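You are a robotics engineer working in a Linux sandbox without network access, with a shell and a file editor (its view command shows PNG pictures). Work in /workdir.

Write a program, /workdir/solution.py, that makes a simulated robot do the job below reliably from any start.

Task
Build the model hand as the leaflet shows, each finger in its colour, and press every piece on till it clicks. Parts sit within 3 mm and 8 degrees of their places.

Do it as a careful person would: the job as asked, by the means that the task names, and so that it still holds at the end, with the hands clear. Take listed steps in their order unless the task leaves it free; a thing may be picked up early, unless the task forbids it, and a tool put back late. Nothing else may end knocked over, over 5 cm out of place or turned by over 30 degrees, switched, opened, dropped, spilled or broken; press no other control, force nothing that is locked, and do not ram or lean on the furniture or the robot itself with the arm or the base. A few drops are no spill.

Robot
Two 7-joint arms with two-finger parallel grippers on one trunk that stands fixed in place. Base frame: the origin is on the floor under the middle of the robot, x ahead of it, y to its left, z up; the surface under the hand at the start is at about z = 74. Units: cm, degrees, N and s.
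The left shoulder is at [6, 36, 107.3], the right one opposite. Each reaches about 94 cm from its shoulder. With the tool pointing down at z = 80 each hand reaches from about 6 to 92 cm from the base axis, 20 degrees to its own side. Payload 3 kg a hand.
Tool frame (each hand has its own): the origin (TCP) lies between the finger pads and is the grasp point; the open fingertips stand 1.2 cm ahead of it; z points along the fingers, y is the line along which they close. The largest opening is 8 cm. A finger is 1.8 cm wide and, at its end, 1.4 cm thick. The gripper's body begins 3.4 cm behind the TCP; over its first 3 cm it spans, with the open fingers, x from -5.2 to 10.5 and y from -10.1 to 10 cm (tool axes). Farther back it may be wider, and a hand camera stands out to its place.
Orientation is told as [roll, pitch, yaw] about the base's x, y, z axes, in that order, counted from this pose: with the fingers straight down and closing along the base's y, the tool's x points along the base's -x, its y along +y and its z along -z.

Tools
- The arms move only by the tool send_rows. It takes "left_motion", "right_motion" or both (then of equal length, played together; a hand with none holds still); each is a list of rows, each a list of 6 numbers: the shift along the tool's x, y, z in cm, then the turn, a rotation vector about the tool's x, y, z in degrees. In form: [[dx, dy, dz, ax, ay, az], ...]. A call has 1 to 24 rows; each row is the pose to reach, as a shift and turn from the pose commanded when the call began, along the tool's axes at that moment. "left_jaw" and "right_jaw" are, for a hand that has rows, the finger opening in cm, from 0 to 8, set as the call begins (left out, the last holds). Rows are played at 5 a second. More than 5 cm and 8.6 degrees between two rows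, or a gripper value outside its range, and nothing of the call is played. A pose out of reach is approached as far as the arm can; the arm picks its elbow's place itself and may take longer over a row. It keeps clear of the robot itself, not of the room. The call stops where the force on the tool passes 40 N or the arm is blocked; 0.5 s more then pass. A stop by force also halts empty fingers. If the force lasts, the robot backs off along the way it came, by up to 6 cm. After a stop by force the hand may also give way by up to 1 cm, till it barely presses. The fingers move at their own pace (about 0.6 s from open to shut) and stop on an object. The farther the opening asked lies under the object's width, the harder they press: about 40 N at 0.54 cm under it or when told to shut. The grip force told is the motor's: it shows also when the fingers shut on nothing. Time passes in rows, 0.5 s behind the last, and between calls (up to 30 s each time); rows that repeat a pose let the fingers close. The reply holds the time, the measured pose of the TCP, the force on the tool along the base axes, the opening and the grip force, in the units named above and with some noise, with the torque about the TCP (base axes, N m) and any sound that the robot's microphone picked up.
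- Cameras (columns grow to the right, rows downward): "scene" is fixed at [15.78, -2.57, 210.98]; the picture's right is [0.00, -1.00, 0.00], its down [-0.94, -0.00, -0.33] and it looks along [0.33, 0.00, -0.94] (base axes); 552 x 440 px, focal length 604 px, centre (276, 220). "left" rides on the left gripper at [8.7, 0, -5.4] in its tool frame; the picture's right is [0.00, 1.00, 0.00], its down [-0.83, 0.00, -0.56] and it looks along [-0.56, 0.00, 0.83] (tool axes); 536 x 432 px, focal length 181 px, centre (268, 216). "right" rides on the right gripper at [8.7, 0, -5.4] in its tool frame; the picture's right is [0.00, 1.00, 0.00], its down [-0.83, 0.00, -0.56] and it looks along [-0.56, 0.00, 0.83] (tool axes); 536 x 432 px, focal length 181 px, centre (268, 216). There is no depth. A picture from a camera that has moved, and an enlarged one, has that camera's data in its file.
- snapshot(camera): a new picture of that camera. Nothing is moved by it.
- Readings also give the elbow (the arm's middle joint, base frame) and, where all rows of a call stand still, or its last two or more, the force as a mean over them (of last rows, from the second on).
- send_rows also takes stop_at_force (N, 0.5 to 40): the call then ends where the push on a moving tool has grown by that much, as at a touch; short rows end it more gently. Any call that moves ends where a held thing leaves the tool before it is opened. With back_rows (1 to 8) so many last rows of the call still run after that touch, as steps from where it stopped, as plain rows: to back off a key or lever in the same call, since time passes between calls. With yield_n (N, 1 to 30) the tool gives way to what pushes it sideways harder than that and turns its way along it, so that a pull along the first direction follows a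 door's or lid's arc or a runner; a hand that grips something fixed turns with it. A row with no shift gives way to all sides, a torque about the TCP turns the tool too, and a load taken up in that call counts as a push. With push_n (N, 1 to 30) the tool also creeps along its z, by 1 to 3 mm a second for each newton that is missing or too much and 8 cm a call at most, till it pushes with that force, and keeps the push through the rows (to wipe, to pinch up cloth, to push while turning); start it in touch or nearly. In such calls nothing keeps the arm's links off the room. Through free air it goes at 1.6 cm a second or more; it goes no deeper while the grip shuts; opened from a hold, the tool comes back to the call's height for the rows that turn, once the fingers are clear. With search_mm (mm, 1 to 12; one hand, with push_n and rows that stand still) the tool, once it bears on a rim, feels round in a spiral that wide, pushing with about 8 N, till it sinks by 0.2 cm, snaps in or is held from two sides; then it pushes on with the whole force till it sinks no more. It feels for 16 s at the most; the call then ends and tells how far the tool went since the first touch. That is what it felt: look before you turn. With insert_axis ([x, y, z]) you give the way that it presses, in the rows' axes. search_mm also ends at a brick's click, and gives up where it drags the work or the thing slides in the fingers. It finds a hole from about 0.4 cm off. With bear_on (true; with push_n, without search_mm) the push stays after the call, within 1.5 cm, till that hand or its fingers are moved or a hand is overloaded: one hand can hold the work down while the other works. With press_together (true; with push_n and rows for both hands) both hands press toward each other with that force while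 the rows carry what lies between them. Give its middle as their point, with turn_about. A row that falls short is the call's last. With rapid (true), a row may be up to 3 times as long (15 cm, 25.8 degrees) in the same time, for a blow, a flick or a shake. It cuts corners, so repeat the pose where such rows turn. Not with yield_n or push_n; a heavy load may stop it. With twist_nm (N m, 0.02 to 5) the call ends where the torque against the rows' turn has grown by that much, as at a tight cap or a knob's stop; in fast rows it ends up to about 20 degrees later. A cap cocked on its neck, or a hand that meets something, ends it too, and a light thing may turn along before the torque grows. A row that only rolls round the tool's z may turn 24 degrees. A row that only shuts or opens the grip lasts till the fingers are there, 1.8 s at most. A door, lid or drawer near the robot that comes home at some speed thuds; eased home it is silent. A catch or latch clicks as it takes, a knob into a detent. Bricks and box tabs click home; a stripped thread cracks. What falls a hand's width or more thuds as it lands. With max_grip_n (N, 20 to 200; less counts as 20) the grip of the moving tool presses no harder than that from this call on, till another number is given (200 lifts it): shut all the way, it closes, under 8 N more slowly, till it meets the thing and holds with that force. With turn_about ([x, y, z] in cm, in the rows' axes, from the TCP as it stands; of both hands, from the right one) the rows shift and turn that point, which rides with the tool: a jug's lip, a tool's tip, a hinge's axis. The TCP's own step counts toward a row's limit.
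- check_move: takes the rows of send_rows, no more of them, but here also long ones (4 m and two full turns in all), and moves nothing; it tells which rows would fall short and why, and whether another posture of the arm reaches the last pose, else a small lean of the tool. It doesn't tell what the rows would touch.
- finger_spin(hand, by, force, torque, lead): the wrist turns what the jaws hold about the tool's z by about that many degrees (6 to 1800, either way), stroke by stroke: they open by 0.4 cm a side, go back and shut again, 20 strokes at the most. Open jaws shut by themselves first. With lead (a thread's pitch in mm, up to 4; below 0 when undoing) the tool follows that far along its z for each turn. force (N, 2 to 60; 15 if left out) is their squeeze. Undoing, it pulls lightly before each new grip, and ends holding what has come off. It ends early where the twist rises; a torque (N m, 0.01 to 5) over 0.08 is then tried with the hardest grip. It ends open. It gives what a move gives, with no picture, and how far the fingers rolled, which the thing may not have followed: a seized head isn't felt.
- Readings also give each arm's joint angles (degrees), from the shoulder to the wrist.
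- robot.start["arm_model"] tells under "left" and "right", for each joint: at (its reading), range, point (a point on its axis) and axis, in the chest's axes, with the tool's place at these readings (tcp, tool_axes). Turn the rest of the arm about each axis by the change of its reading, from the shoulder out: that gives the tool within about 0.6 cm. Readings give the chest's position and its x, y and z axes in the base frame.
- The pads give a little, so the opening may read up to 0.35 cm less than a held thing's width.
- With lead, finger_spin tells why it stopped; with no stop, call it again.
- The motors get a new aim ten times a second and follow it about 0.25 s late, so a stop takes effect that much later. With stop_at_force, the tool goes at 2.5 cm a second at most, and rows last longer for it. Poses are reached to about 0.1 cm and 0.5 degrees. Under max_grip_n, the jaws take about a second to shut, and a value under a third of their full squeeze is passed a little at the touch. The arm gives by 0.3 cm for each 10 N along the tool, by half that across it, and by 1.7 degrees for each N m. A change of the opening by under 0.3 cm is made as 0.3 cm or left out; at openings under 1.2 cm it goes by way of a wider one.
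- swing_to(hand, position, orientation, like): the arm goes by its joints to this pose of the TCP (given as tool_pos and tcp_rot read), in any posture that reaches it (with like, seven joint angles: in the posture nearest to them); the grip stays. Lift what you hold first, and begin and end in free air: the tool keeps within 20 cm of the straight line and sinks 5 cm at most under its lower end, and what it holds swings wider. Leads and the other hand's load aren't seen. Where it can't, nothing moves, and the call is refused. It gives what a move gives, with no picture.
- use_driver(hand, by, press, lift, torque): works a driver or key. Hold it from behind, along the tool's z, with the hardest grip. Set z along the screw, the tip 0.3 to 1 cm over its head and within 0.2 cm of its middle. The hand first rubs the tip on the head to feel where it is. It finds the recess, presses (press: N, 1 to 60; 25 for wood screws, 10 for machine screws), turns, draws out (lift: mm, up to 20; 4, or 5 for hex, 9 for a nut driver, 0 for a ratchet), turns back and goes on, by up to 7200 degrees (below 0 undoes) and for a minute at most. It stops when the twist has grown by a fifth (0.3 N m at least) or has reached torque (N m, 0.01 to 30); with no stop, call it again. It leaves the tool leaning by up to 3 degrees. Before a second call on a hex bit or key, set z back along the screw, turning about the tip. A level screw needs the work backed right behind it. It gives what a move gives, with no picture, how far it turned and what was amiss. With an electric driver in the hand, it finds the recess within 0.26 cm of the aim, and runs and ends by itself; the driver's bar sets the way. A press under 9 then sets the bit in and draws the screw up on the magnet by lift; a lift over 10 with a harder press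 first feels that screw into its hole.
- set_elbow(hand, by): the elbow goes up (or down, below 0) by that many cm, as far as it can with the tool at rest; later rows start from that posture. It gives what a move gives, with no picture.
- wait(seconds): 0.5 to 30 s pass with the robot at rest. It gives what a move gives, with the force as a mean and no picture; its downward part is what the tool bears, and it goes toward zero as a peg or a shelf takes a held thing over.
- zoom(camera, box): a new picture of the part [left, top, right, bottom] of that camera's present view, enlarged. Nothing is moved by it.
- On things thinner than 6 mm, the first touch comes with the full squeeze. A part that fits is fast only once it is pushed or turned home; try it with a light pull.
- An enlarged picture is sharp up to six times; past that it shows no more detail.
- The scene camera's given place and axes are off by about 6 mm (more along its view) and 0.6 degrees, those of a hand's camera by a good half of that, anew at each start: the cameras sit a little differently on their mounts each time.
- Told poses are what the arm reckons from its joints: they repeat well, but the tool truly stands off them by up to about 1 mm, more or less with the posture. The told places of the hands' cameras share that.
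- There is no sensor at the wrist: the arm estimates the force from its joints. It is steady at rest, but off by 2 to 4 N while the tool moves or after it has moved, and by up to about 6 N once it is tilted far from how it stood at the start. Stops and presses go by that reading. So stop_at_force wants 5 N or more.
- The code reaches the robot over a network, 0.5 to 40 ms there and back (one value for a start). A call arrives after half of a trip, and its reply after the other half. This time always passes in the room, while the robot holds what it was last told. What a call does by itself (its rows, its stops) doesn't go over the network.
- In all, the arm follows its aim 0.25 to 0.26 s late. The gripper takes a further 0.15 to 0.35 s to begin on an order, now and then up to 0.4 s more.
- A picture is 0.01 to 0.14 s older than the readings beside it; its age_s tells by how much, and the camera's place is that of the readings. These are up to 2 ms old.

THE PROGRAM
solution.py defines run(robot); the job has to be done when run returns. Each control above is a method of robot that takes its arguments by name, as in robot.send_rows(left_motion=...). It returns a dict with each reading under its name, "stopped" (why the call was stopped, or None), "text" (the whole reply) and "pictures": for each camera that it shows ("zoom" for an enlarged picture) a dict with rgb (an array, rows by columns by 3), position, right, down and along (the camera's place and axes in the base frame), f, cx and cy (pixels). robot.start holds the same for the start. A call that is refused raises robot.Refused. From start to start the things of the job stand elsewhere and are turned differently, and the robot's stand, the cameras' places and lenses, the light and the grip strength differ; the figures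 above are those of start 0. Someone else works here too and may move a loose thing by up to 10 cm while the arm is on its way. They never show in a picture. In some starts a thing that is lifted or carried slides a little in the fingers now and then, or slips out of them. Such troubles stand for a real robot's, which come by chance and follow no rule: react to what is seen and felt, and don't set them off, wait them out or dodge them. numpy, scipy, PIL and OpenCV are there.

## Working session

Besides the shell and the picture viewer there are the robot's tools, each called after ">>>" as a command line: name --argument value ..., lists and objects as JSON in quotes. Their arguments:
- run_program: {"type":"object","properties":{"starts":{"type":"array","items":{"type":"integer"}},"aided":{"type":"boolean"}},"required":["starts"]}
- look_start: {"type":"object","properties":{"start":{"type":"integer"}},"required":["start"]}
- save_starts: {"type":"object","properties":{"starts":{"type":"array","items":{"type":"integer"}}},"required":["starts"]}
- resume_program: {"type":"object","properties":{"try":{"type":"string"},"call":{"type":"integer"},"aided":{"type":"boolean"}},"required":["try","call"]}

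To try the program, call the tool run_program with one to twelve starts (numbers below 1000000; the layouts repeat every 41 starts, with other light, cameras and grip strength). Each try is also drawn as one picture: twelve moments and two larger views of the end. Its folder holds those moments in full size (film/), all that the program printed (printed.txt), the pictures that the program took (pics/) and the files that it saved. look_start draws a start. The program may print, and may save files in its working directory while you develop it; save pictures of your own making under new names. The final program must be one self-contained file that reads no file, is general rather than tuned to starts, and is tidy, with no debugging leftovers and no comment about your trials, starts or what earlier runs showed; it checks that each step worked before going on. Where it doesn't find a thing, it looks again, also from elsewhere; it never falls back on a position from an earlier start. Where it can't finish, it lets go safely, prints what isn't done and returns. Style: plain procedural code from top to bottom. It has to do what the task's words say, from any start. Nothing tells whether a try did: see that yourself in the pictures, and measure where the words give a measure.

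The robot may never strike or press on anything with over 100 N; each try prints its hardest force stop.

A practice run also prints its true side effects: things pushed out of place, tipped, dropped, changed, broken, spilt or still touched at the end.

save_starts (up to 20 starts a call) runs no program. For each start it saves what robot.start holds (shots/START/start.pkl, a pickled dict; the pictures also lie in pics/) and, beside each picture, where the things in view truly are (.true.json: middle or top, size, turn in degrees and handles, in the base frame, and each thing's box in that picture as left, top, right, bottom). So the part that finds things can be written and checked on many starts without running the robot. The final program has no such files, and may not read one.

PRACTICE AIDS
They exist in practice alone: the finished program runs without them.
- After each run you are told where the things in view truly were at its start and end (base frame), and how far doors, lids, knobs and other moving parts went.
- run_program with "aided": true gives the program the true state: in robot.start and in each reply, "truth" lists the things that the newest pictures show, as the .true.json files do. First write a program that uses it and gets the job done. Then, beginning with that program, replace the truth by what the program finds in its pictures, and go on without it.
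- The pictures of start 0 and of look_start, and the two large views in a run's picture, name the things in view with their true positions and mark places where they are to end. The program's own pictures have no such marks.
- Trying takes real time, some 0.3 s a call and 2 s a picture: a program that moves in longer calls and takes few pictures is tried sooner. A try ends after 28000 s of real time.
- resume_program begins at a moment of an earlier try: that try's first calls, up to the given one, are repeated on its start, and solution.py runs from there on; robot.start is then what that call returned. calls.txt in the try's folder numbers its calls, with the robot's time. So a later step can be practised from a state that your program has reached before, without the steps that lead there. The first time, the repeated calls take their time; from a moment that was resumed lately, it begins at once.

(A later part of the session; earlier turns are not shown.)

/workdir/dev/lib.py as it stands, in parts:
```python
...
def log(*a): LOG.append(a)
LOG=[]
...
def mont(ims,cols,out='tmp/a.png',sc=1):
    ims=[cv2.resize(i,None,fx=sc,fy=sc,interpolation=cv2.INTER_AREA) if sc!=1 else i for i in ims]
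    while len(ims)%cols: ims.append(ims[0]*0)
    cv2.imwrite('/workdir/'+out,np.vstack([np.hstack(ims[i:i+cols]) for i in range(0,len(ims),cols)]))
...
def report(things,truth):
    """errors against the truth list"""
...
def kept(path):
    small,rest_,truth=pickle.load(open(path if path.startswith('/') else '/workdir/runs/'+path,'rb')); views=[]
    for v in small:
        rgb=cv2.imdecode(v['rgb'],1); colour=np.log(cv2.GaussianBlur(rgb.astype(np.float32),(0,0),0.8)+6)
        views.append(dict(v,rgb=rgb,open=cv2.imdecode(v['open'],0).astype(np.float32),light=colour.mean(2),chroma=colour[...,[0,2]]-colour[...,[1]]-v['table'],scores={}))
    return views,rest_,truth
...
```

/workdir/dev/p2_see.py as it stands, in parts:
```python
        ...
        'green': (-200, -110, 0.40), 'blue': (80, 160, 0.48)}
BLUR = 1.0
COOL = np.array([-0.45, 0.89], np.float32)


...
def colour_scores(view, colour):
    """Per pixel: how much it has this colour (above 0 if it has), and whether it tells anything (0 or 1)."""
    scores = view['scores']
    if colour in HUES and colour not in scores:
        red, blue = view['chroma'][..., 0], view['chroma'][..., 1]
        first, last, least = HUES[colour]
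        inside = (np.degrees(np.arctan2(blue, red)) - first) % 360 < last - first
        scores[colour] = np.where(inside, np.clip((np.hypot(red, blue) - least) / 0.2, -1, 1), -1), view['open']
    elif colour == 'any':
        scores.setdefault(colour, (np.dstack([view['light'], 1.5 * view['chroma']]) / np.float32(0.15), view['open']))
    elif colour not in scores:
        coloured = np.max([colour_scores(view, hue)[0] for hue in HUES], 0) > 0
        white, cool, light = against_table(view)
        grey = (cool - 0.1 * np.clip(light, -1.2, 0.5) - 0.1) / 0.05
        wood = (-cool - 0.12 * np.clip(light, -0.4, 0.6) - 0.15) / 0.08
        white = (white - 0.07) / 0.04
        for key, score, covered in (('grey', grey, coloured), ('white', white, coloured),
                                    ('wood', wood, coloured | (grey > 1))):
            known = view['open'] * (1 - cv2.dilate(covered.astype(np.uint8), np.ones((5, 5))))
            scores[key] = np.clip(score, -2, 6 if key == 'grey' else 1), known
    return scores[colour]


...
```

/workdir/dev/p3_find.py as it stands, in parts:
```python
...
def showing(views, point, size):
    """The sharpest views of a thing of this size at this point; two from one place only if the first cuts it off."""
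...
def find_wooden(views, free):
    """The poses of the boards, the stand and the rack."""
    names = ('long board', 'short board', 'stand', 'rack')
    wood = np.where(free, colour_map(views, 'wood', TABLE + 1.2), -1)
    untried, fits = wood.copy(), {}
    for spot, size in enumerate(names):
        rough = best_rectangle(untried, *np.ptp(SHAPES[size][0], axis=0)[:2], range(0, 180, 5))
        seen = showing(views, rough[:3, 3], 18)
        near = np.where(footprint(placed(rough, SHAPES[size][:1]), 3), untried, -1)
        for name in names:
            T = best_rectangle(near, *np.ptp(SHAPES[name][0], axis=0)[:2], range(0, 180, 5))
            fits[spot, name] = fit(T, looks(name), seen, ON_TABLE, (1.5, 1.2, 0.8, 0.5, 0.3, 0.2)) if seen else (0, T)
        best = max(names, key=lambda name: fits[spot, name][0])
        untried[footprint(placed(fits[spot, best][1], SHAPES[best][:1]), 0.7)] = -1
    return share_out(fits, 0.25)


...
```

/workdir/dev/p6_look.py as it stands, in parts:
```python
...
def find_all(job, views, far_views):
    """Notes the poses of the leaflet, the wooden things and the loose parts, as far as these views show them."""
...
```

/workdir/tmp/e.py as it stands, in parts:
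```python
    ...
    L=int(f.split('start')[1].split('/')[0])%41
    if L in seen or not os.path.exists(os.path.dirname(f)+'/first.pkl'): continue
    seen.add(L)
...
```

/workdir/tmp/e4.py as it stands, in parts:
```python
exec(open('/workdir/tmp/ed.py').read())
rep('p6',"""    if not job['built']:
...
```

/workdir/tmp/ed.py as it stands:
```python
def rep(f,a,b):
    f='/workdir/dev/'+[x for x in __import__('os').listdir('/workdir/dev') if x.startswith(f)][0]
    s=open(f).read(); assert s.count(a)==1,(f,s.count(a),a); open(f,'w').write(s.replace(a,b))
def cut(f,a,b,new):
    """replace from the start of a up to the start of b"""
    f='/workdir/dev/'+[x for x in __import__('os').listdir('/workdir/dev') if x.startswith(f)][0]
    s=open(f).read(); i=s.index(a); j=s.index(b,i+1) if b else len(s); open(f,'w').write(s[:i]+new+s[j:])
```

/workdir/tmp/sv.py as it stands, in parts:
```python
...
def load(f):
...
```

```bash
cd /workdir; cat dev/p7*.py
```

```text
# ---------------------------------------------------------------- handling parts

def pick(job, name, plan):
    """Grips a part as planned and lifts it a little."""
    hand, T = plan['hand'], plan['tool']
    arm = job[hand]
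    rest(job, OTHER[hand])
    jaws(job, hand, plan['opening'])
    above = 2.5 if name in PIECES else 4.5
    travel(job, hand, T, above)
    settle(job, hand, raised(T, above))
    short = feel(job, hand, T, 12)
    if short < 0.35:
        jaws(job, hand, 0)
    log('picked', name, short, arm['gap'], plan['width'])  # dbg
    if short >= 0.35 or not 1.2 < arm['gap'] < plan['width'] + 0.4:
        jaws(job, hand, plan['opening'])
        move(job, hand, raised(arm['tool'], 5))
        raise Trouble('the fingers met something on the way down' if short >= 0.35 else 'the fingers shut without it')
    grip = np.linalg.inv(T) @ job['things'].pop(name)
    if name in PIECES:
        centre, squared = middle(name, grip), grip[:3, 2] * ((1, 0, 1) if abs(grip[1, 2]) < 0.7 else (0, 1, 0))
        grip = shift(centre[0], 0, centre[2]) @ turning(grip[:3, 2], squared) @ shift(*-centre) @ grip
    elif name == 'palm' and abs(grip[1, 1]) > 0.7:
        grip = turning(grip[:3, 1], (0, np.sign(grip[1, 1]), 0)) @ grip
        grip[1, 3] = 0
    miss = (np.linalg.inv(arm['tool']) @ T)[:3, 3]
    arm.update(load=name, grip=shift(miss[0], 0, miss[2]) @ grip, sag=0)
    move(job, hand, raised(arm['tool'], 3))
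    draw_in(job, hand)


def drag_palm(job, hand):
    """Slides the lying palm to a better place, with the shut fingertips pressed on its face."""
    arm, path = job[hand], plan_drag(job, hand)
    log('drag', path and (path[0][:3, 3], path[-1][:3, 3], describe(path[0]), len(path)))  # dbg
    if path is None:
        raise Trouble('it is out of reach')
    jaws(job, hand, 0)
    travel(job, hand, path[0], 2)
    feel(job, hand, raised(path[0], -0.6), 7)
    start = arm['tool']
    slide = [shift(*(T - path[0])[:3, 3]) @ start for T in path]
    send(job, hand, slide + slide[-1:], push_n=10, insert_axis=(-start[2, :3]).tolist())
    job['things']['palm'] = shift(*(arm['tool'] - start)[:2, 3]) @ job['things']['palm']
    move(job, hand, raised(arm['tool'], 4))


def fetch(job, name):
    """Looks at a part from close by and picks it up; gives the hand that holds it."""
    looked = None
    for _ in range(12):
        point = middle(name, job['things'][name])
        cost, plan = plan_grip(job, name, SIDE)
        if cost > 500:
            cost, plan = plan_grip(job, name, SIDE, 1400)
        log('plan', name, cost, plan and (plan['hand'], describe(plan['tool']), plan['opening']))  # dbg
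        job['trying'] = [plan] if plan else []
        hand = plan['hand'] if plan else 'left' if point[1] > 0 else 'right'
        if not (looked and np.linalg.norm(looked[1] - point) < 3 and (looked[0] == hand or plan is None)):
            looked = hand, point
            inspect(job, name, hand, plan['tool'] if plan else overlook(job, hand, point))
        elif name == 'palm' and cost > 500 and job['things'][name][2, 2] < 0.7:
            drag_palm(job, hand)
            survey(job)
            looked = None
        elif plan is None:
            raise Trouble('there is no way to grip it')
        else:
            pick(job, name, plan)
            job['trying'] = []
            return hand
    raise Trouble('it is not where it was seen')


def let_go(job, hand, pose):
    """Opens the fingers, leaving the load at this pose, and lifts them clear."""
    arm = job[hand]
    job['things'][arm['load']], arm['load'] = pose, None
    jaws(job, hand, arm['gap'] + 1.3)
    move(job, hand, raised(arm['tool'], 5))


def put_down(job, hand, T):
    """Sets the load on the table with the tool at the pose T, or higher if the load has slid down."""
    arm = job[hand]
    above = (2.5 if arm['load'] in PIECES else 4.0) + arm['sag']
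    travel(job, hand, T, above)
    settle(job, hand, raised(T, above))
    for force in (8, 14):
        feel(job, hand, raised(T, -0.05 if arm['load'] in PIECES else -0.5), force)
        short = arm['tool'][2, 3] - T[2, 3]
        if short < 0.4:
            break
    if short > 2 and not arm['sag']:
        arm['sag'] = SAG
        move(job, hand, raised(arm['tool'], 3))
        raise Trouble('it meets something before it is down')
    let_go(job, hand, raised(arm['tool'], -short) @ arm['grip'])


def set_aside(job, hand):
    """Lays what this hand holds on a free spot."""
    if job[hand]['load']:
        rest(job, OTHER[hand])
        T = plan_aside(job, hand)[1]
        log('aside', job[hand]['load'], T is not None and (T[:3, 3], describe(T)))  # dbg
        if T is None:
            raise Trouble('there is no free spot to lay it on')
        put_down(job, hand, T)


def hand_over(job, giver):
    """Passes the palm from the hand that holds its thumb to the other, which takes it by its faces.
    Gives the hand that has it then."""
    taker, arm = OTHER[giver], job[giver]
    plans = plan_handover(job, giver)
    log('handover', len(plans), plans and (plans[0][0][:3, 3], lean_and_yaw(plans[0][0]), lean_and_yaw(plans[0][1])))  # dbg
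    if not plans:
        return giver
    give, take = plans[0]
    travel(job, giver, give)
    settle(job, giver, give)
    jaws(job, taker, 6)
    travel(job, taker, take @ shift(z=-7))
    settle(job, taker, take @ shift(z=-7))
    if feel(job, taker, take, 12) < 0.6:
        jaws(job, taker, 0)
    log('taken', job[taker]['gap'])  # dbg
    if not 2.0 < job[taker]['gap'] < 2.8:
        jaws(job, taker, 6)
        move(job, taker, take @ shift(z=-8))
        raise Trouble("the other hand didn't get hold of it")
    job[taker].update(load='palm', grip=np.linalg.inv(take) @ give @ arm['grip'], sag=0)
    arm['load'] = None
    jaws(job, giver, 3.6)
    move(job, giver, arm['tool'] @ shift(z=-8))
    rest(job, giver)
    return taker


def sight_peg(job, name, view, across, radius):
    """Corrects the stand's place along a level direction across this view, by the outline round the place of a part.
    Gives the view set level with the model, or None if the model doesn't show there."""
    seat = places(np.eye(4))[name][:3, 3]
    parts = [(np.linalg.norm(part - seat, axis=1).min(), part) for parts in model_looks(job).values() for part in parts]
    spread = np.r_[0.5 * abs(across[:2]) + 0.01, 0.3, 0.01, 0.01, 0.01]
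    around, close = ({'any': [part for distance, part in parts if distance < limit]} for limit in (radius, 1.3))
    quality, rough = max((fit(shift(*(off * across)) @ job['site'], around, [view], spread) for off in (0, -0.6, 0.6)),
                         key=rating)
    seen = fit(rough, close, [view], spread / 4, (0.15, 0.1, 0.1))[1]
    error = (seen - job['site'])[:3, 3]
    keep('stand', [view], job['site'], seen, around)  # dbg
    log('sight', quality, error, (seen - rough)[:3, 3], show(with_things(job, {'stand': seen}), 'stand'))  # dbg
    if quality < 0.22 or np.linalg.norm(error) > 1.2:
        return None
    note_stand(job, shift(*(across * (across @ error))) @ job['site'])
    return dict(view, eye=view['eye'] + (job['site'] - seen)[:3, 3])


def line_up(job, hand, T):
    """Holds the part over its place and measures it against the model: across the fingers with
    this hand's camera, along them with the other's. Gives the tool pose that seats it, or None."""
    arm, other = job[hand], OTHER[hand]
    name = arm['load']
    height, half = (2.2, 7) if name in PIECES else (4.0, 13)
    point = apply(places(job['site'])[name], (0, 0, 2.3))
    travel(job, hand, T, height + 3)
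    held = placed(arm['tool'] @ arm['grip'], SHAPES[name])
    sight_peg(job, name, look(job, hand, point - (0, 0, 3), half, held), T[:3, 1], half)
    station = plan_watch(job, other, name, T)[1]
    eye = apply(station, MOUNT[:3, 3])
    jaws(job, other, 8)
    travel(job, other, station)
    for _ in range(3):
        move(job, hand, raised(T, height))
        fingers = placed(arm['tool'], finger_shape(arm['gap'] - 0.2, 0.1))
        near_finger = min(fingers, key=lambda part: np.linalg.norm(part.mean(0) - eye))
        view = look(job, other, point, half, [near_finger])
        view = sight_peg(job, name, view, unit(np.cross(point - eye, (0, 0, 1))), 0.75 * half)
        if view is None:
            raise Trouble('the stand has moved')
        before = arm['grip']
        measure_grip(job, hand, view, [0.4, 0.02, 0.4, 0.3, 5, 0.3])
        T = plan_seat(job, hand, name, arm['grip'], T)[1]
        if T is None or (apart(before, arm['grip'])[0] < 0.6 and apart(before, arm['grip'])[1] < 6):
            break
        travel(job, hand, T, height + 3)
    return T


def push_home(job, hand, T):
    """Lowers the held part over its peg, a little to one side after another while it bears on the peg's top,
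    and pushes. True if it clicks."""
    arm = job[hand]
    clear = 1.25 if arm['load'] in PIECES else 1.75
    for along, across in ((0, 0), (0, 1), (0, -1), (1, 0), (-1, 0), (0, 2), (0, -2),
                          (1, 1.3), (-1, -1.3), (1, -1.3), (-1, 1.3)):
        seat = shift(*(0.17 * (along * np.cross(T[:3, 1], (0, 0, 1)) + across * T[:3, 1]))) @ T
        lifted = raised(arm['tool'], max(0, T[2, 3] + clear - arm['tool'][2, 3]))
        follow(job, hand, between(arm['tool'], lifted) + between(lifted, raised(seat, clear)) + [raised(seat, clear)])
        descent = [raised(seat, height) for height in np.arange(clear - 0.2, -0.7, -0.2)]
        heard = send(job, hand, descent, stop_at_force=12)['text']
        log('lowered', along, across, (arm['tool'] - T)[:3, 3])  # dbg
        height = arm['tool'][2, 3] - T[2, 3]
        if 'snap' in heard or height < 0.65:
            break
    for force in (22, 30) if 'snap' in heard or -0.35 < height < 0.65 else ():
        heard += send(job, hand, [arm['tool']] * 8, push_n=force, insert_axis=(-T[2, :3]).tolist())['text']
        if 'snap' in heard:
            break
    log('pressed', arm['load'], describe(T), (arm['tool'] - T)[:3, 3], 'snap' in heard)  # dbg
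    return 'snap' in heard


def bring_over(job, hand, T):
    """Takes a tool that bears down on a piece level to over the pose T.
    Pressing bends the arm sideways, and the model's joints have play."""
    for _ in range(2):
        miss = (T - job[hand]['tool'])[:2, 3]
        if np.linalg.norm(miss) > 0.06:
            send(job, hand, [shift(*miss) @ job[hand]['tool']] * 2)


def press_on(job, hand, most):
    """Presses the held part into its place till it clicks; False if with this grip that takes over the most effort."""
    arm = job[hand]
    name, T = arm['load'], None
    for _ in range(2):
        cost, T = plan_seat(job, hand, name, arm['grip'], T)
        log('seat', name, cost, T is not None and describe(T))  # dbg
        T = line_up(job, hand, T) if cost < most else None
        if T is None:
            return False
        if push_home(job, hand, T):
            job['built'].append(name)
            if name in PIECES:
                bring_over(job, hand, T)
            let_go(job, hand, places(job['site'])[name])
            return True
        move(job, hand, raised(arm['tool'], 3))
    raise Trouble("it doesn't click home")


# ---------------------------------------------------------------- the job

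def clear_site(job):
    """Lays aside the pieces that the finished model would cover or keep the hands from."""
    for name in PIECES:
        if name in job['things']:
            future = with_things(job, {'model': job['site']})
            covered = clearance(apply(job['things'][name], CLOUDS[name]), job['site'], solids(STAND_BASE)) < 1
            in_the_way = covered or plan_grip(future, name, SIDE)[0] > 400
            if in_the_way and plan_grip(job, name, SIDE)[0] < (np.inf if covered else 400):
                set_aside(job, fetch(job, name))


def place_stand(job):
    """Turns the stand's thick peg toward the robot, on a site that both hands reach from all sides."""
    plan = plan_grip(job, 'stand', SIDE)[1]
    if plan is None:
        raise Trouble('there is no way to grip it')
    site = plan_site(job, plan['hand'], np.linalg.inv(plan['tool']) @ job['things']['stand'])[1]
    log('site', site is not None and site[:2, 3])  # dbg
    if site is None:
        raise Trouble('there is no free site for it')
    job['site'] = site
    clear_site(job)
    hand = fetch(job, 'stand')
    put_down(job, hand, site @ np.linalg.inv(job[hand]['grip']))
    note_stand(job, job['things']['stand'])
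    clear_site(job)


def add_part(job, name):
    """Fetches a part and presses it on; if the first grip won't do for that, it is laid down and taken anew."""
    for most in (140, 250, 600, 600):
        hand = fetch(job, name)
        if name == 'palm' and abs(job[hand]['grip'][1, 1]) < 0.7:
            hand = hand_over(job, hand)
        if press_on(job, hand, most):
            return
        set_aside(job, hand)
    raise Trouble('no grip on it will do')


def nudge(job, name, start, end):
    """Takes a finger by its tip, at the level offset start from its place, and brings it to the offset end."""
    grips = [np.linalg.inv(tool_pose((0, 0, 1.5), 0, pitch)) for pitch in (0, -25)]
    plans = [(*plan_seat(job, hand, name, grip), hand) for hand in SIDE for grip in grips]
    cost, T, hand = min(plans, key=rating)
    log('nudge', name, start, end, hand, cost, T is not None and describe(T))  # dbg
    if cost == np.inf:
        raise Trouble(f'there is no way to grip the {label(name)}')
    rest(job, OTHER[hand])
    jaws(job, hand, 3)
    travel(job, hand, shift(*start) @ T, 5)
    if feel(job, hand, shift(*start) @ T, 8) < 0.35:
        jaws(job, hand, 0)
        goal = shift(*(end - start)) @ job[hand]['tool']
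        send(job, hand, [goal] * 3, push_n=10, insert_axis=(-T[2, :3]).tolist())
        bring_over(job, hand, goal)
    jaws(job, hand, 3)
    move(job, hand, raised(T, 6))


def straighten(job):
    """Checks the finished model, and sets upright the fingers that lean in the play of their joints."""
    aims = {}
    for _ in range(4):
        leans = finger_leans(job)
        log('LEANS', list(leans.values()), 'true', true_leans(job))  # dbg
        leaning = [colour for colour in FINGERS if np.linalg.norm(leans[colour]) > 0.2]
        if not leaning:
            return
        for colour in leaning:
            start = aims.get(colour, leans[colour])
            aims[colour] = start - leans[colour]
            nudge(job, (colour, 'tip'), start, aims[colour])
    raise Trouble('a finger still leans')


def do_step(job, name):
    """One step of the leaflet. After any trouble the hands are emptied and the table is looked over again."""
    for attempt in range(7):
        try:
            if attempt or name in SHAPES and name not in job['things']:
                for hand in SIDE:
                    set_aside(job, hand)
                survey(job)
            if name == 'last check':
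                straighten(job)
            elif name not in job['things']:
                raise Trouble("it doesn't show on the table")
            elif name == 'stand':
                place_stand(job)
            elif name not in job['built']:
                add_part(job, name)
            return True
        except (Trouble, job['robot'].Refused) as trouble:
            print(f'{label(name)}: {trouble}')
            job['failed'] += job.pop('trying', [])
            log('TROUBLE', name, trouble)  # dbg
            stop_here(job)  # dbg
    return False


def run(robot):
    """Goes through the leaflet's steps, then empties the hands, takes them clear and tells what is left undone."""
    robot = recorder(robot)  # dbg
    job = {'robot': robot, 'things': {}, 'built': [], 'failed': [], 'surveys': 0}
    for hand, side in SIDE.items():
        first = robot.start['pictures'][hand]
        job[hand] = {'side': side, 'shoulder': np.add(robot.start['chest position'], (6, 36 * side, 0)), 'first': first,
                     'bias': tool_of(first)[:3, 3] - robot.start[hand + '_tool_pos'], 'load': None, 'grip': None}
        job[hand]['resting'] = limbs_at(job[hand], posture(job[hand], rest_pose(hand))[1])
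    note(job, robot.start)
    # Till the table's edges are seen, the room to the left is taken to end just past the left arm's resting place.
    job['edges'] = {'left': max(52, gripper_cloud(job['left']['tool'])[:, 1].max() + 4,
                                limbs_at(job['left'], job['left']['joints'])[:, 1].max() + 10.5)}
    job = resumed(job)  # dbg
    steps = ['stand', 'palm', *PIECES, 'last check']
    steps = steps_left(job, steps)  # dbg
    while steps and do_step(job, steps[0]):
        steps.pop(0)
        checkpoint(job, steps)  # dbg
    for action, hand in itertools.product((set_aside, rest), SIDE):
        try:
            action(job, hand)
        except (Trouble, robot.Refused) as trouble:
            print(f'{hand} hand: {trouble}')
    print('Not done: ' + ', '.join(map(label, steps)) if steps else 'The model hand is built.')
```

```bash
cd /workdir; grep -a -n " palm (\|TROUBLE\|share" runs/049_start577/log.txt | cut -c1-160 | head -80; cat > tmp/v.py <<'E'
exec(open('/workdir/dev/lib.py').read())
views,rest_,truth=kept('049_start577/k025_survey.pkl')
print(len(views), [ (t['name'],t['centre'],t.get('tilt'),t['yaw']) for t in truth.values() if 'palm' in t['name']] if isinstance(truth,dict) else type(truth))
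p=np.array([75.1,-19.7,75.8])
seen=showing(views,p,14)
ims=[]
for v in seen:
    s,k=colour_scores(v,'grey')
    ims.append(v['rgb'][:,:,::-1]); ims.append(np.dstack([np.clip(s*40+80,0,255)]*2+[255*(1-k)]).astype(np.uint8))
mont([np.ascontiguousarray(i) for i in ims],4)
E
python tmp/v.py
```

```text
16:25 t22 r46 share (0.88 0.37 0.49 0.56)
18:25 t22 r48 palm (0.18 0.00)
19:25 t22 r49 share (0.99 0.88)
20:25 t22 r54 share (0.94 0.93 0.49)
21:25 t22 r56 share (0.92 0.96 0.99)
22:25 t22 r58 share (0.92 0.88 0.87)
23:25 t22 r60 share (0.97 0.77)
24:25 t22 r60 share ()
69:75 t88 r153 share (0.78 0.33 0.67 0.25)
71:75 t88 r153 palm (0.00)
72:75 t88 r154 share (0.88 0.91)
73:75 t88 r154 share (0.99 0.96 0.86)
74:75 t88 r155 share (0.89 0.98 0.89)
75:75 t88 r156 share (0.75 0.78 0.81)
76:75 t88 r157 share (0.96 0.94 0.73)
78:75 t88 r157 TROUBLE palm it doesn't show on the table
92:99 t113 r196 share (0.66 0.29 0.71 0.53)
94:99 t113 r197 palm (0.12 0.00 0.00 0.04)
95:99 t113 r198 share (0.90 0.99)
96:99 t113 r198 share (0.93 0.86 0.90)
97:99 t113 r199 share (0.93 0.94 0.93)
98:99 t113 r200 share (0.91 0.94 0.91)
99:99 t113 r201 share (0.98 0.89 0.32)
100:99 t113 r201 share (0.32)
102:99 t113 r201 TROUBLE palm it doesn't show on the table
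116:123 t140 r239 share (0.88 0.23 0.81 0.47)
118:123 t140 r239 palm (0.00)
119:123 t140 r240 share (0.99 0.88)
120:123 t140 r241 share (0.94 0.93 0.69)
121:123 t140 r241 share (0.93 0.96 0.99)
122:123 t140 r242 share (0.93 0.88 0.87)
123:123 t140 r243 share (0.67 0.76)
124:123 t140 r243 share ()
126:123 t140 r243 TROUBLE palm it doesn't show on the table
140:147 t165 r270 share (0.89 0.20 0.70 0.46)
142:147 t165 r271 palm (0.10)
143:147 t165 r271 share (0.88 0.91)
144:147 t165 r272 share (0.99 0.96 0.86)
145:147 t165 r272 share (0.88 0.98 0.89)
146:147 t165 r273 share (0.74 0.77 0.82)
147:147 t165 r274 share (0.97 0.94 0.74)
149:147 t165 r274 TROUBLE palm it doesn't show on the table
163:171 t191 r304 share (0.66 0.22 0.72 0.50)
165:171 t191 r306 palm (0.00 0.00 0.00 0.03 0.00 0.00)
166:171 t191 r307 share (0.91 0.99)
167:171 t191 r307 share (0.93 0.85 0.80)
168:171 t191 r308 share (0.92 0.93 0.93)
169:171 t191 r309 share (0.91 0.94 0.92)
170:171 t191 r310 share (0.98 0.88 0.30)
171:171 t191 r310 share (0.30)
173:171 t191 r310 TROUBLE palm it doesn't show on the table
187:195 t218 r350 share (0.89 0.33 0.87 0.55)
189:195 t218 r351 palm (0.00 0.00)
190:195 t218 r352 share (0.88 0.99)
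191:195 t218 r353 share (0.93 0.94 0.83)
192:195 t218 r353 share (0.93 0.96 0.99)
193:195 t218 r354 share (0.93 0.88 0.87)
194:195 t218 r354 share (0.97 0.77)
195:195 t218 r354 share ()
197:195 t218 r354 TROUBLE palm it doesn't show on the table
213:221 t245 r394 share (0.77 0.41 0.67 0.33)
215:221 t245 r395 palm (0.00)
216:221 t245 r395 share (0.87 0.92)
217:221 t245 r395 share (0.99 0.95 0.91)
218:221 t245 r396 share (0.88 0.90 0.98)
219:221 t245 r397 share (0.89 0.77 0.80)
220:221 t245 r398 share (0.97 0.74 0.95)
222:221 t245 r398 TROUBLE palm it doesn't show on the table
12 [('printed palm', [75.1, -19.7, 75.8], 84, 86.0)]
```

View /workdir/tmp/a.png

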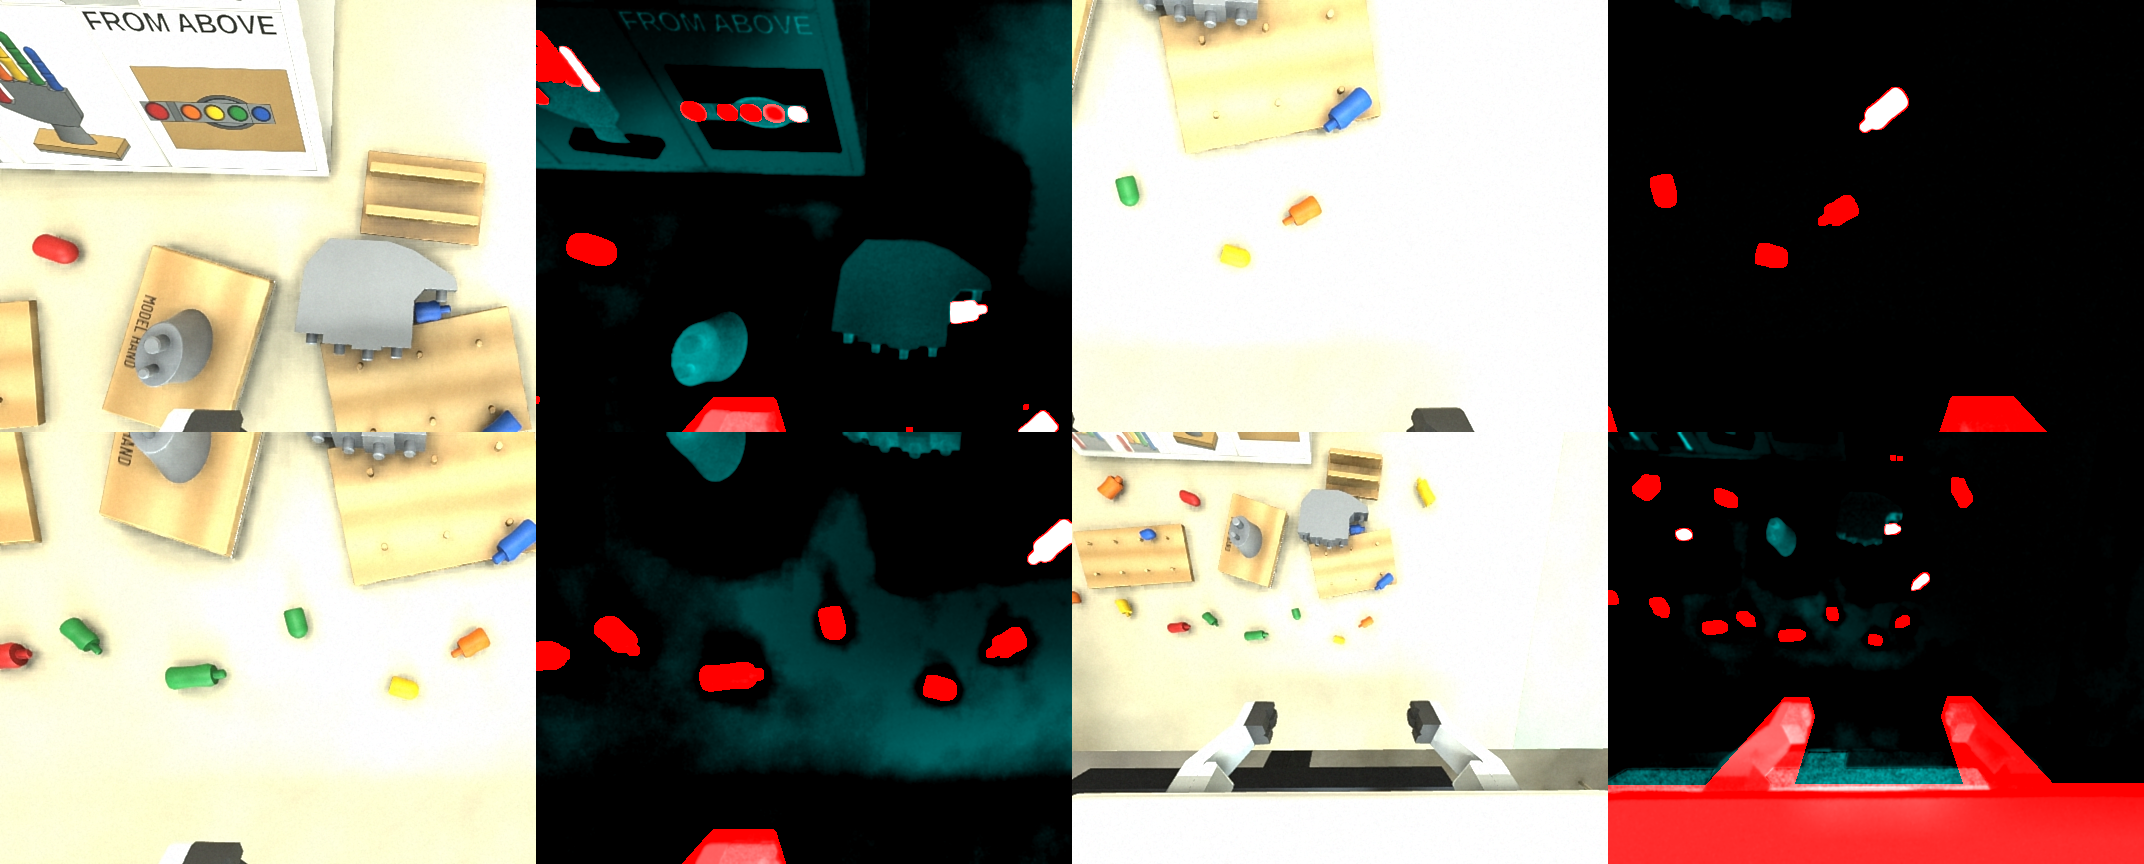

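```bash
cd /workdir; ls -d runs/*/ | sed 's/_start.*//' | sort | uniq -c | tail -22; ls runs/*/k*_survey.pkl | wc -l; ls shots | wc -l; cat dev/build.py; cat dev/dbg*.py 2>/dev/null | head -120; ls dev
```

```text
      1 runs/026
      2 runs/027
      3 runs/028
      1 runs/029
     12 runs/030
     12 runs/031
      2 runs/032
      1 runs/033
      1 runs/034
      1 runs/035
      1 runs/036
      3 runs/037
      6 runs/038
      1 runs/039
      1 runs/040
      9 runs/041
     12 runs/042
     12 runs/043
      4 runs/044
     12 runs/047
     12 runs/048
     12 runs/049
280
64
"""build.py final | build.py [LAST=n] [PATIENCE=n] [resume=path/to/cNN.pkl]"""
import glob,sys,re,pickle,zlib,base64
src=''.join(open(f).read() for f in sorted(glob.glob('/workdir/dev/p[0-9]_*.py')))
if sys.argv[1:]==['final']:
    src=''.join(l for l in src.splitlines(True) if not l.rstrip().endswith('# dbg'))
else:
    opt={'LAST':'17','PATIENCE':'99','RESUME':'None'}
    for a in sys.argv[1:]:
        k,v=a.split('=')
        if k=='resume':
            c=pickle.load(open(v,'rb'))
            for h in ('left','right'): c[0][h]['first']['rgb']=c[0][h]['first']['rgb']*0
            opt['RESUME']=repr(base64.b64encode(zlib.compress(pickle.dumps(c))).decode()); print('resume at call',c[2])
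        else: opt[k]=v
    dbg=open('/workdir/dev/debug.py').read().replace('exec(OPTIONS)','\n'.join(f'{k} = {v}' for k,v in opt.items()))
    src=src+'\n\n'+dbg
open('/workdir/solution.py','w').write(src); compile(src,'s','exec'); print(len(src.splitlines()),'lines')
build.py
debug.py
lib.py
p1_models.py
p2_see.py
p3_find.py
p4_plan.py
p5_move.py
p6_look.py
p7_job.py
```

```bash
cd /workdir; cat dev/debug.py; cat > tmp/clip.py <<'E'
exec(open('/workdir/dev/lib.py').read())
rows=[]
for d in sorted(glob.glob('/workdir/runs/*/')):
    fs=sorted(glob.glob(d+'k*_survey.pkl'))
    if not fs: continue
    small,rest_,truth=pickle.load(open(fs[0],'rb'))
    out=[]
    for k in (0,1,6,7):
        v=small[k]; rgb=cv2.imdecode(v['rgb'],1)[140:250,130:400].reshape(-1,3)
        out.append('%3d%% %s'%(100*(rgb[:,1]>=250).mean(),np.median(rgb,0).astype(int)))
    print(d.split('/')[-2].ljust(14),len(small),small[0]['table'],small[6]['table'],' | '.join(out), bool(truth))
E
python tmp/clip.py > tmp/clip.txt; wc -l tmp/clip.txt; awk '{m=0; for(i=1;i<=NF;i++) if($i ~ /%$/){v=$i+0; if(v>m)m=v}; if(m>5)print}' tmp/clip.txt
```

```text
import os, pickle, time, traceback
np.set_printoptions(precision=2, suppress=True, linewidth=250)
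DBG = {'calls': 0, 'time': 0.0, 'kept': 0, 'truth': {}, 'troubles': 0, 't0': time.time()}
exec(OPTIONS)

def fmt(a):
    if isinstance(a, (float, np.floating)): return '%.2f' % a
    if isinstance(a, (list, tuple)): return '(' + ' '.join(map(fmt, a)) + ')'
    if isinstance(a, dict): return '{' + ' '.join(f'{k}:{fmt(v)}' for k, v in a.items()) + '}'
    return str(a).replace('\n', ' ')

def log(*a):
    with open('log.txt', 'a') as f: f.write('%d t%.0f r%.0f ' % (DBG['calls'], DBG['time'], time.time() - DBG['t0']) + ' '.join(map(fmt, a)) + '\n')

def extra(r): return [l for l in r['text'].split('\n') if not l.startswith(('left', 'right', 'time', 'chest'))]

def describe(T):
    yaw = heading(T[:3, 1]) - 90; f = apply(turn(z=yaw), (1, 0, 0))
    return int(round(wrap(yaw))), int(round(np.degrees(np.arctan2(T[:3, 2] @ f, -T[2, 2]))))

def tname(n):
    w = n.split(); return {'wrist': 'stand', 'printed': 'palm'}.get(w[0]) or (w[0], 'knuckle' if w[1] == 'knuckle' else 'tip' if w[2] == 'tip' else 'middle')

def show(job, only=None):
    out = []
    for n, T in job['things'].items():
        if only and n != only: continue
        c = apply(T, (0, 0, (PIECES[n][1] + (PEG if PIECES[n][2] else 0)) / 2) if n in PIECES else (-1.7, 0, 4.75) if n == 'palm' else (0, 0, 3.8))
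        t = DBG['truth'].get(n)
        out.append((n if isinstance(n, str) else n[0][0] + n[1][0], c, round(heading(T[:3, 2]) + 90 if n in PIECES else heading(T[:3, 0])), round(np.degrees(np.arccos(min(1, T[2, 2]))))) + (('err', c - t['centre'], t['yaw'], t['tilt']) if t else ()))
    return out

def keep(kind, views, *rest):
    DBG['kept'] += 1
    small = [{k: v[k] for k in ('tool', 'eye', 'axes', 'f', 'centre')} | {'rgb': cv2.imencode('.png', v['rgb'])[1], 'open': cv2.imencode('.png', v['open'].astype(np.uint8))[1],
             'table': (np.log(cv2.GaussianBlur(v['rgb'].astype(np.float32), (0, 0), 0.8)[9, 9] + 6) @ np.array([[1, 0], [-1, -1], [0, 1]]) - v['chroma'][9, 9]).astype(np.float32)} for v in views]
    pickle.dump((small, rest, dict(DBG['truth'])), open('k%03d_%s.pkl' % (DBG['calls'], kind), 'wb'))

class recorder:
    def __init__(self, robot):
        self.robot, self.start, self.Refused = robot, robot.start, robot.Refused
        if RESUME:
            import base64, zlib
            old = pickle.loads(zlib.decompress(base64.b64decode(RESUME)))[0]
            self.start = dict(robot.start, pictures={h: old[h]['first'] for h in SIDE})
    def __getattr__(self, name):
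        def go(**kw):
            try: r = getattr(self.robot, name)(**kw)
            except self.Refused as e: DBG['calls'] += 1; log('REFUSED', name, e); raise
            DBG['calls'] += 1; DBG['time'] = r.get('time', DBG['time'])
            for t in r.get('truth', []):
                try: DBG['truth'][tname(t['name'])] = t
                except Exception: pass
            return r
        return go

def checkpoint(job, steps):
    log('STEP', len(steps)); DBG['left'] = list(steps)
    pickle.dump(({k: v for k, v in job.items() if k != 'robot'}, list(steps), DBG['calls']), open('c%02d.pkl' % (17 - len(steps)), 'wb'))
    if 17 - len(steps) >= LAST: steps.clear()

def resumed(job):
    if not RESUME: return job
    import base64, zlib
    old, DBG['steps'], DBG['calls'] = pickle.loads(zlib.decompress(base64.b64decode(RESUME)))
    DBG['steps'] = [n for n in DBG['steps'] if n != 'last check'] + ['last check']
    old['robot'] = job['robot']; note(old, job['robot'].start); return old

def steps_left(job, steps):
    DBG['left'] = list(DBG.get('steps', steps)); return DBG.get('steps', steps)

def stop_here(job):
    DBG['troubles'] += 1; log(' < '.join(f'{f.name}:{f.lineno}' for f in traceback.extract_tb(__import__('sys').exc_info()[2])[::-1]))
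    pickle.dump(({k: v for k, v in job.items() if k != 'robot'}, list(DBG.get('left', ['stand', 'palm', *PIECES])), DBG['calls']), open('t%03d.pkl' % DBG['calls'], 'wb'))
    if DBG['troubles'] >= PATIENCE: raise SystemExit('stopped at trouble')

def surveyed(job):
    if job['surveys'] == 1:
        pickle.dump(({k: v for k, v in job.items() if k != 'robot'}, ['stand', 'palm', *PIECES], DBG['calls'], dict(DBG['truth'])), open('first.pkl', 'wb'))
        if LAST == 0: raise SystemExit('surveyed')

def true_leans(job):
    tr = DBG['truth']
    if 'stand' not in tr: return None
    P = places(shift(*tr['stand']['centre'][:2], TABLE) @ turn(z=tr['stand']['yaw']))
    return [np.array(tr[n]['centre']) - apply(P[n], (0, 0, PIECES[n][1] / 2)) for n in [(c, 'tip') for c in FINGERS] if n in tr], tr['stand']['centre'], tr['stand']['yaw']
106 tmp/clip.txt
030_start61    12 [ 0.11 -0.22] [ 0.09 -0.26]   0% [178 153 120] |   0% [181 162 131] |   1% [214 188 136] |   9% [210 191 146] True
049_start577   12 [ 0.04 -0.17] [ 0.   -0.06]   0% [185 175 146] |   0% [166 153 126] |  89% [255 255 240] |  58% [254 253 216] True
049_start585   12 [ 0.08 -0.21] [ 0.09 -0.22]   0% [168 144 111] |  14% [169 151 119] |   0% [174 154 122] |   0% [146 126 102] True
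```

```bash
cd /workdir; python - <<'E'
import re,numpy as np
L=[l for l in open('tmp/clip.txt')]
G=[];T=[]
for l in L:
    a=[np.array(x.split(),float) for x in re.findall(r'\[([^\]]*)\]',l)]
    T+= [a[0],a[1]]; G+=[(a[2][1],l.split()[0]),(a[4][1],l.split()[0])]
T=np.array(T); print(np.percentile(T,[0,2,10,50,90,98,100],axis=0).round(2))
G=sorted(set(G)); print(G[:14]); print(G[-16:]); print(np.percentile([g[0] for g in G],[0,2,10,50,90,98,100]))
E
cat start0/pics/000_right.json | head -30
```

```text
[[ 0.   -0.31]
 [ 0.02 -0.28]
 [ 0.05 -0.26]
 [ 0.09 -0.22]
 [ 0.14 -0.16]
 [ 0.17 -0.13]
 [ 0.24 -0.06]]
[(np.float64(97.0), '031_start78'), (np.float64(105.0), '032_start80'), (np.float64(106.0), '048_start547'), (np.float64(106.0), '048_start549'), (np.float64(108.0), '030_start60'), (np.float64(108.0), '049_start606'), (np.float64(109.0), '030_start56'), (np.float64(110.0), '049_start614'), (np.float64(111.0), '038_start236'), (np.float64(111.0), '047_start523'), (np.float64(112.0), '038_start228'), (np.float64(113.0), '030_start57'), (np.float64(113.0), '032_start80'), (np.float64(115.0), '038_start223')]
[(np.float64(172.0), '047_start431'), (np.float64(174.0), '047_start502'), (np.float64(175.0), '049_start577'), (np.float64(178.0), '031_start74'), (np.float64(179.0), '038_start227'), (np.float64(181.0), '038_start238'), (np.float64(181.0), '041_start130'), (np.float64(183.0), '030_start50'), (np.float64(185.0), '048_start542'), (np.float64(188.0), '030_start61'), (np.float64(190.0), '031_start69'), (np.float64(192.0), '047_start436'), (np.float64(193.0), '048_start542'), (np.float64(207.0), '047_start431'), (np.float64(208.0), '044_start431'), (np.float64(255.0), '049_start577')]
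[ 97.   108.   118.9  138.5  168.2  191.64 255.  ]
{"position": [49.07, -23.74, 104.65], "right": [0.0003, 1.0, 0.0014], "down": [0.8269, -0.001, 0.5623], "along": [0.5623, 0.0011, -0.8269], "f": 181.4, "cx": 268.0, "cy": 216.0, "age_s": 0.026}
```

```bash
cd /workdir; mkdir -p tmp/dev_bak_049; cp dev/*.py tmp/dev_bak_049/; python - <<'E'
exec(open('/workdir/tmp/ed.py').read())
rep('p2',"""        grey = (cool - 0.1 * np.clip(light, -1.2, 0.5) - 0.1) / 0.05
""","""        # Where the picture burns out, the table loses its warmth.
        here, around = (2.7 * np.maximum(level - BURNT, 0) for level in (view['light'], view['light'] - light))
        grey = (cool - here + around - 0.1 * np.clip(light, -1.2, 0.5) - 0.1) / 0.05
""")
rep('p2',"BLUR = 1.0\n","BLUR = 1.0\nBURNT = 5.49\n")
E
cat > tmp/sv.py <<'E'
"""sv.py [gain] files... : find_all on kept first surveys, errors against the truth"""
exec(open('/workdir/dev/lib.py').read())
gain=float(os.environ.get('GAIN',1))
def regain(views):
    out=[]
    for k,v in enumerate(views):
        rgb=np.clip(v['rgb']*gain,0,255).astype(np.uint8); colour=np.log(cv2.GaussianBlur(rgb.astype(np.float32),(0,0),0.8)+6)
        raw=colour[...,[0,2]]-colour[...,[1]]
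        if k%6==0: table=np.median(raw[140:250,130:400].reshape(-1,2),0)
        out.append(dict(v,rgb=rgb,light=colour.mean(2),chroma=raw-table,scores={}))
    return out
for f in sys.argv[1:]:
    if not f.endswith('pkl'): f=sorted(glob.glob(f'/workdir/runs/{f}/k*_survey.pkl'))[0]
    elif not f.startswith('/'): f='/workdir/runs/'+f
    views,_,truth=kept(f)
    if os.environ.get('LEVEL'): gain=float(os.environ['LEVEL'])/np.mean([np.median(views[k]['rgb'][140:250,130:400,1]) for k in (0,6)])
    if gain!=1: views=regain(views)
    first=pickle.load(open(os.path.dirname(f)+'/first.pkl','rb'))[0] if os.path.exists(os.path.dirname(f)+'/first.pkl') else {'edges':{'near':26,'left':56,'right':-70},'things':{}}
    job={'things':{},'built':[],'edges':first['edges']}; LOG.clear()
    try: find_all(job,views,[views[1],views[7]])
    except Trouble as t: print(f[14:],'TROUBLE',t); continue
    th=job['things']
    extra=[f"{n} {'MISSING' if n not in th else '%.1f'%np.linalg.norm((th[n]-first['things'][n])[:2,3])}" for n in ('leaflet','long board','short board','rack') if n in first['things'] and (n not in th or np.linalg.norm((th[n]-first['things'][n])[:2,3])>0.8)]
    print(f[14:-11],'wood',np.round([l for l in LOG if l[0]=='share'][0][1],2),'palm',[float(x) for x in [l for l in LOG if l[0]=='palm'][0][1]],extra,report(th,{t['name']:t for t in truth.values()}),flush=True)
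E
python tmp/sv.py 049_start577/k025_survey.pkl 049_start577/k075_survey.pkl 049_start577/k099_survey.pkl; python tmp/v.py; grep -ah "surveyed" runs/*_start{3,44,85,126,495,536}/log.txt 2>/dev/null| cut -c1-260 | head -5
```

```text
049_start577/k025 wood [0.88 0.44 0.49 0.56] palm [0.22, 0.58, 0.0, 0.0] [] stand [-0.08 -0.04] 0.7 | palm [ 0.09 -0.1  -0.06] yaw 0.4 tilt 84.3/84 | MISSING ('blue', 'middle')
049_start577/k075 wood [0.78 0.34 0.67 0.23] palm [0.72, 0.0, 0.0] ['rack MISSING'] stand [0.05 0.05] -0.5 | palm [ 0.02 -0.    0.09] yaw 0.6 tilt 83.0/84 | blue middle [-0.35 -0.08  1.04] a15 t104/90
049_start577/k099 wood [0.66 0.29 0.71 0.53] palm [0.06, 0.16, 0.0, 0.0, 0.59, 0.0] [] stand [-0.09  0.03] -0.3 | palm [ 0.11 -0.11 -0.19] yaw 0.4 tilt 85.6/84 | MISSING ('blue', 'middle')
12 [('printed palm', [75.1, -19.7, 75.8], 84, 86.0)]
25 t22 r64 surveyed {near:26.50 left:58.25 right:-62.00} ((leaflet [86.   5.5 77.8] -2 0) (long board [69.62 19.47 77.8 ] 94 0) (short board [ 67.73 -23.65  77.8 ] 101 0) (stand [71.5  -4.03 77.8 ] 162 0 err [-0.1   0.27 -0.  ] 162.00 0) (rack [ 83.4  -23.58  
84 t98 r190 surveyed {near:26.50 left:58.25 right:-62.00} ((leaflet [86.5  5.  77.8] -2 0) (long board [69.67 19.54 77.8 ] 94 0) (short board [ 67.71 -23.69  77.8 ] 101 0) (rack [ 83.45 -23.77  77.8 ] 84 0) (palm [ 75.02 -19.82  75.94] 86 83 err [-0.08 -0.12  
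122 t138 r252 surveyed {near:26.50 left:58.25 right:-62.00} ((leaflet [86.   5.5 77.8] -2 0) (long board [69.57 19.42 77.8 ] 94 0) (short board [ 67.76 -23.47  77.8 ] 101 0) (rack [ 84.09 -23.35  77.8 ] 79 0) (palm [ 75.17 -10.14  75.2 ] 88 90 err [-0.03 -0.14
```

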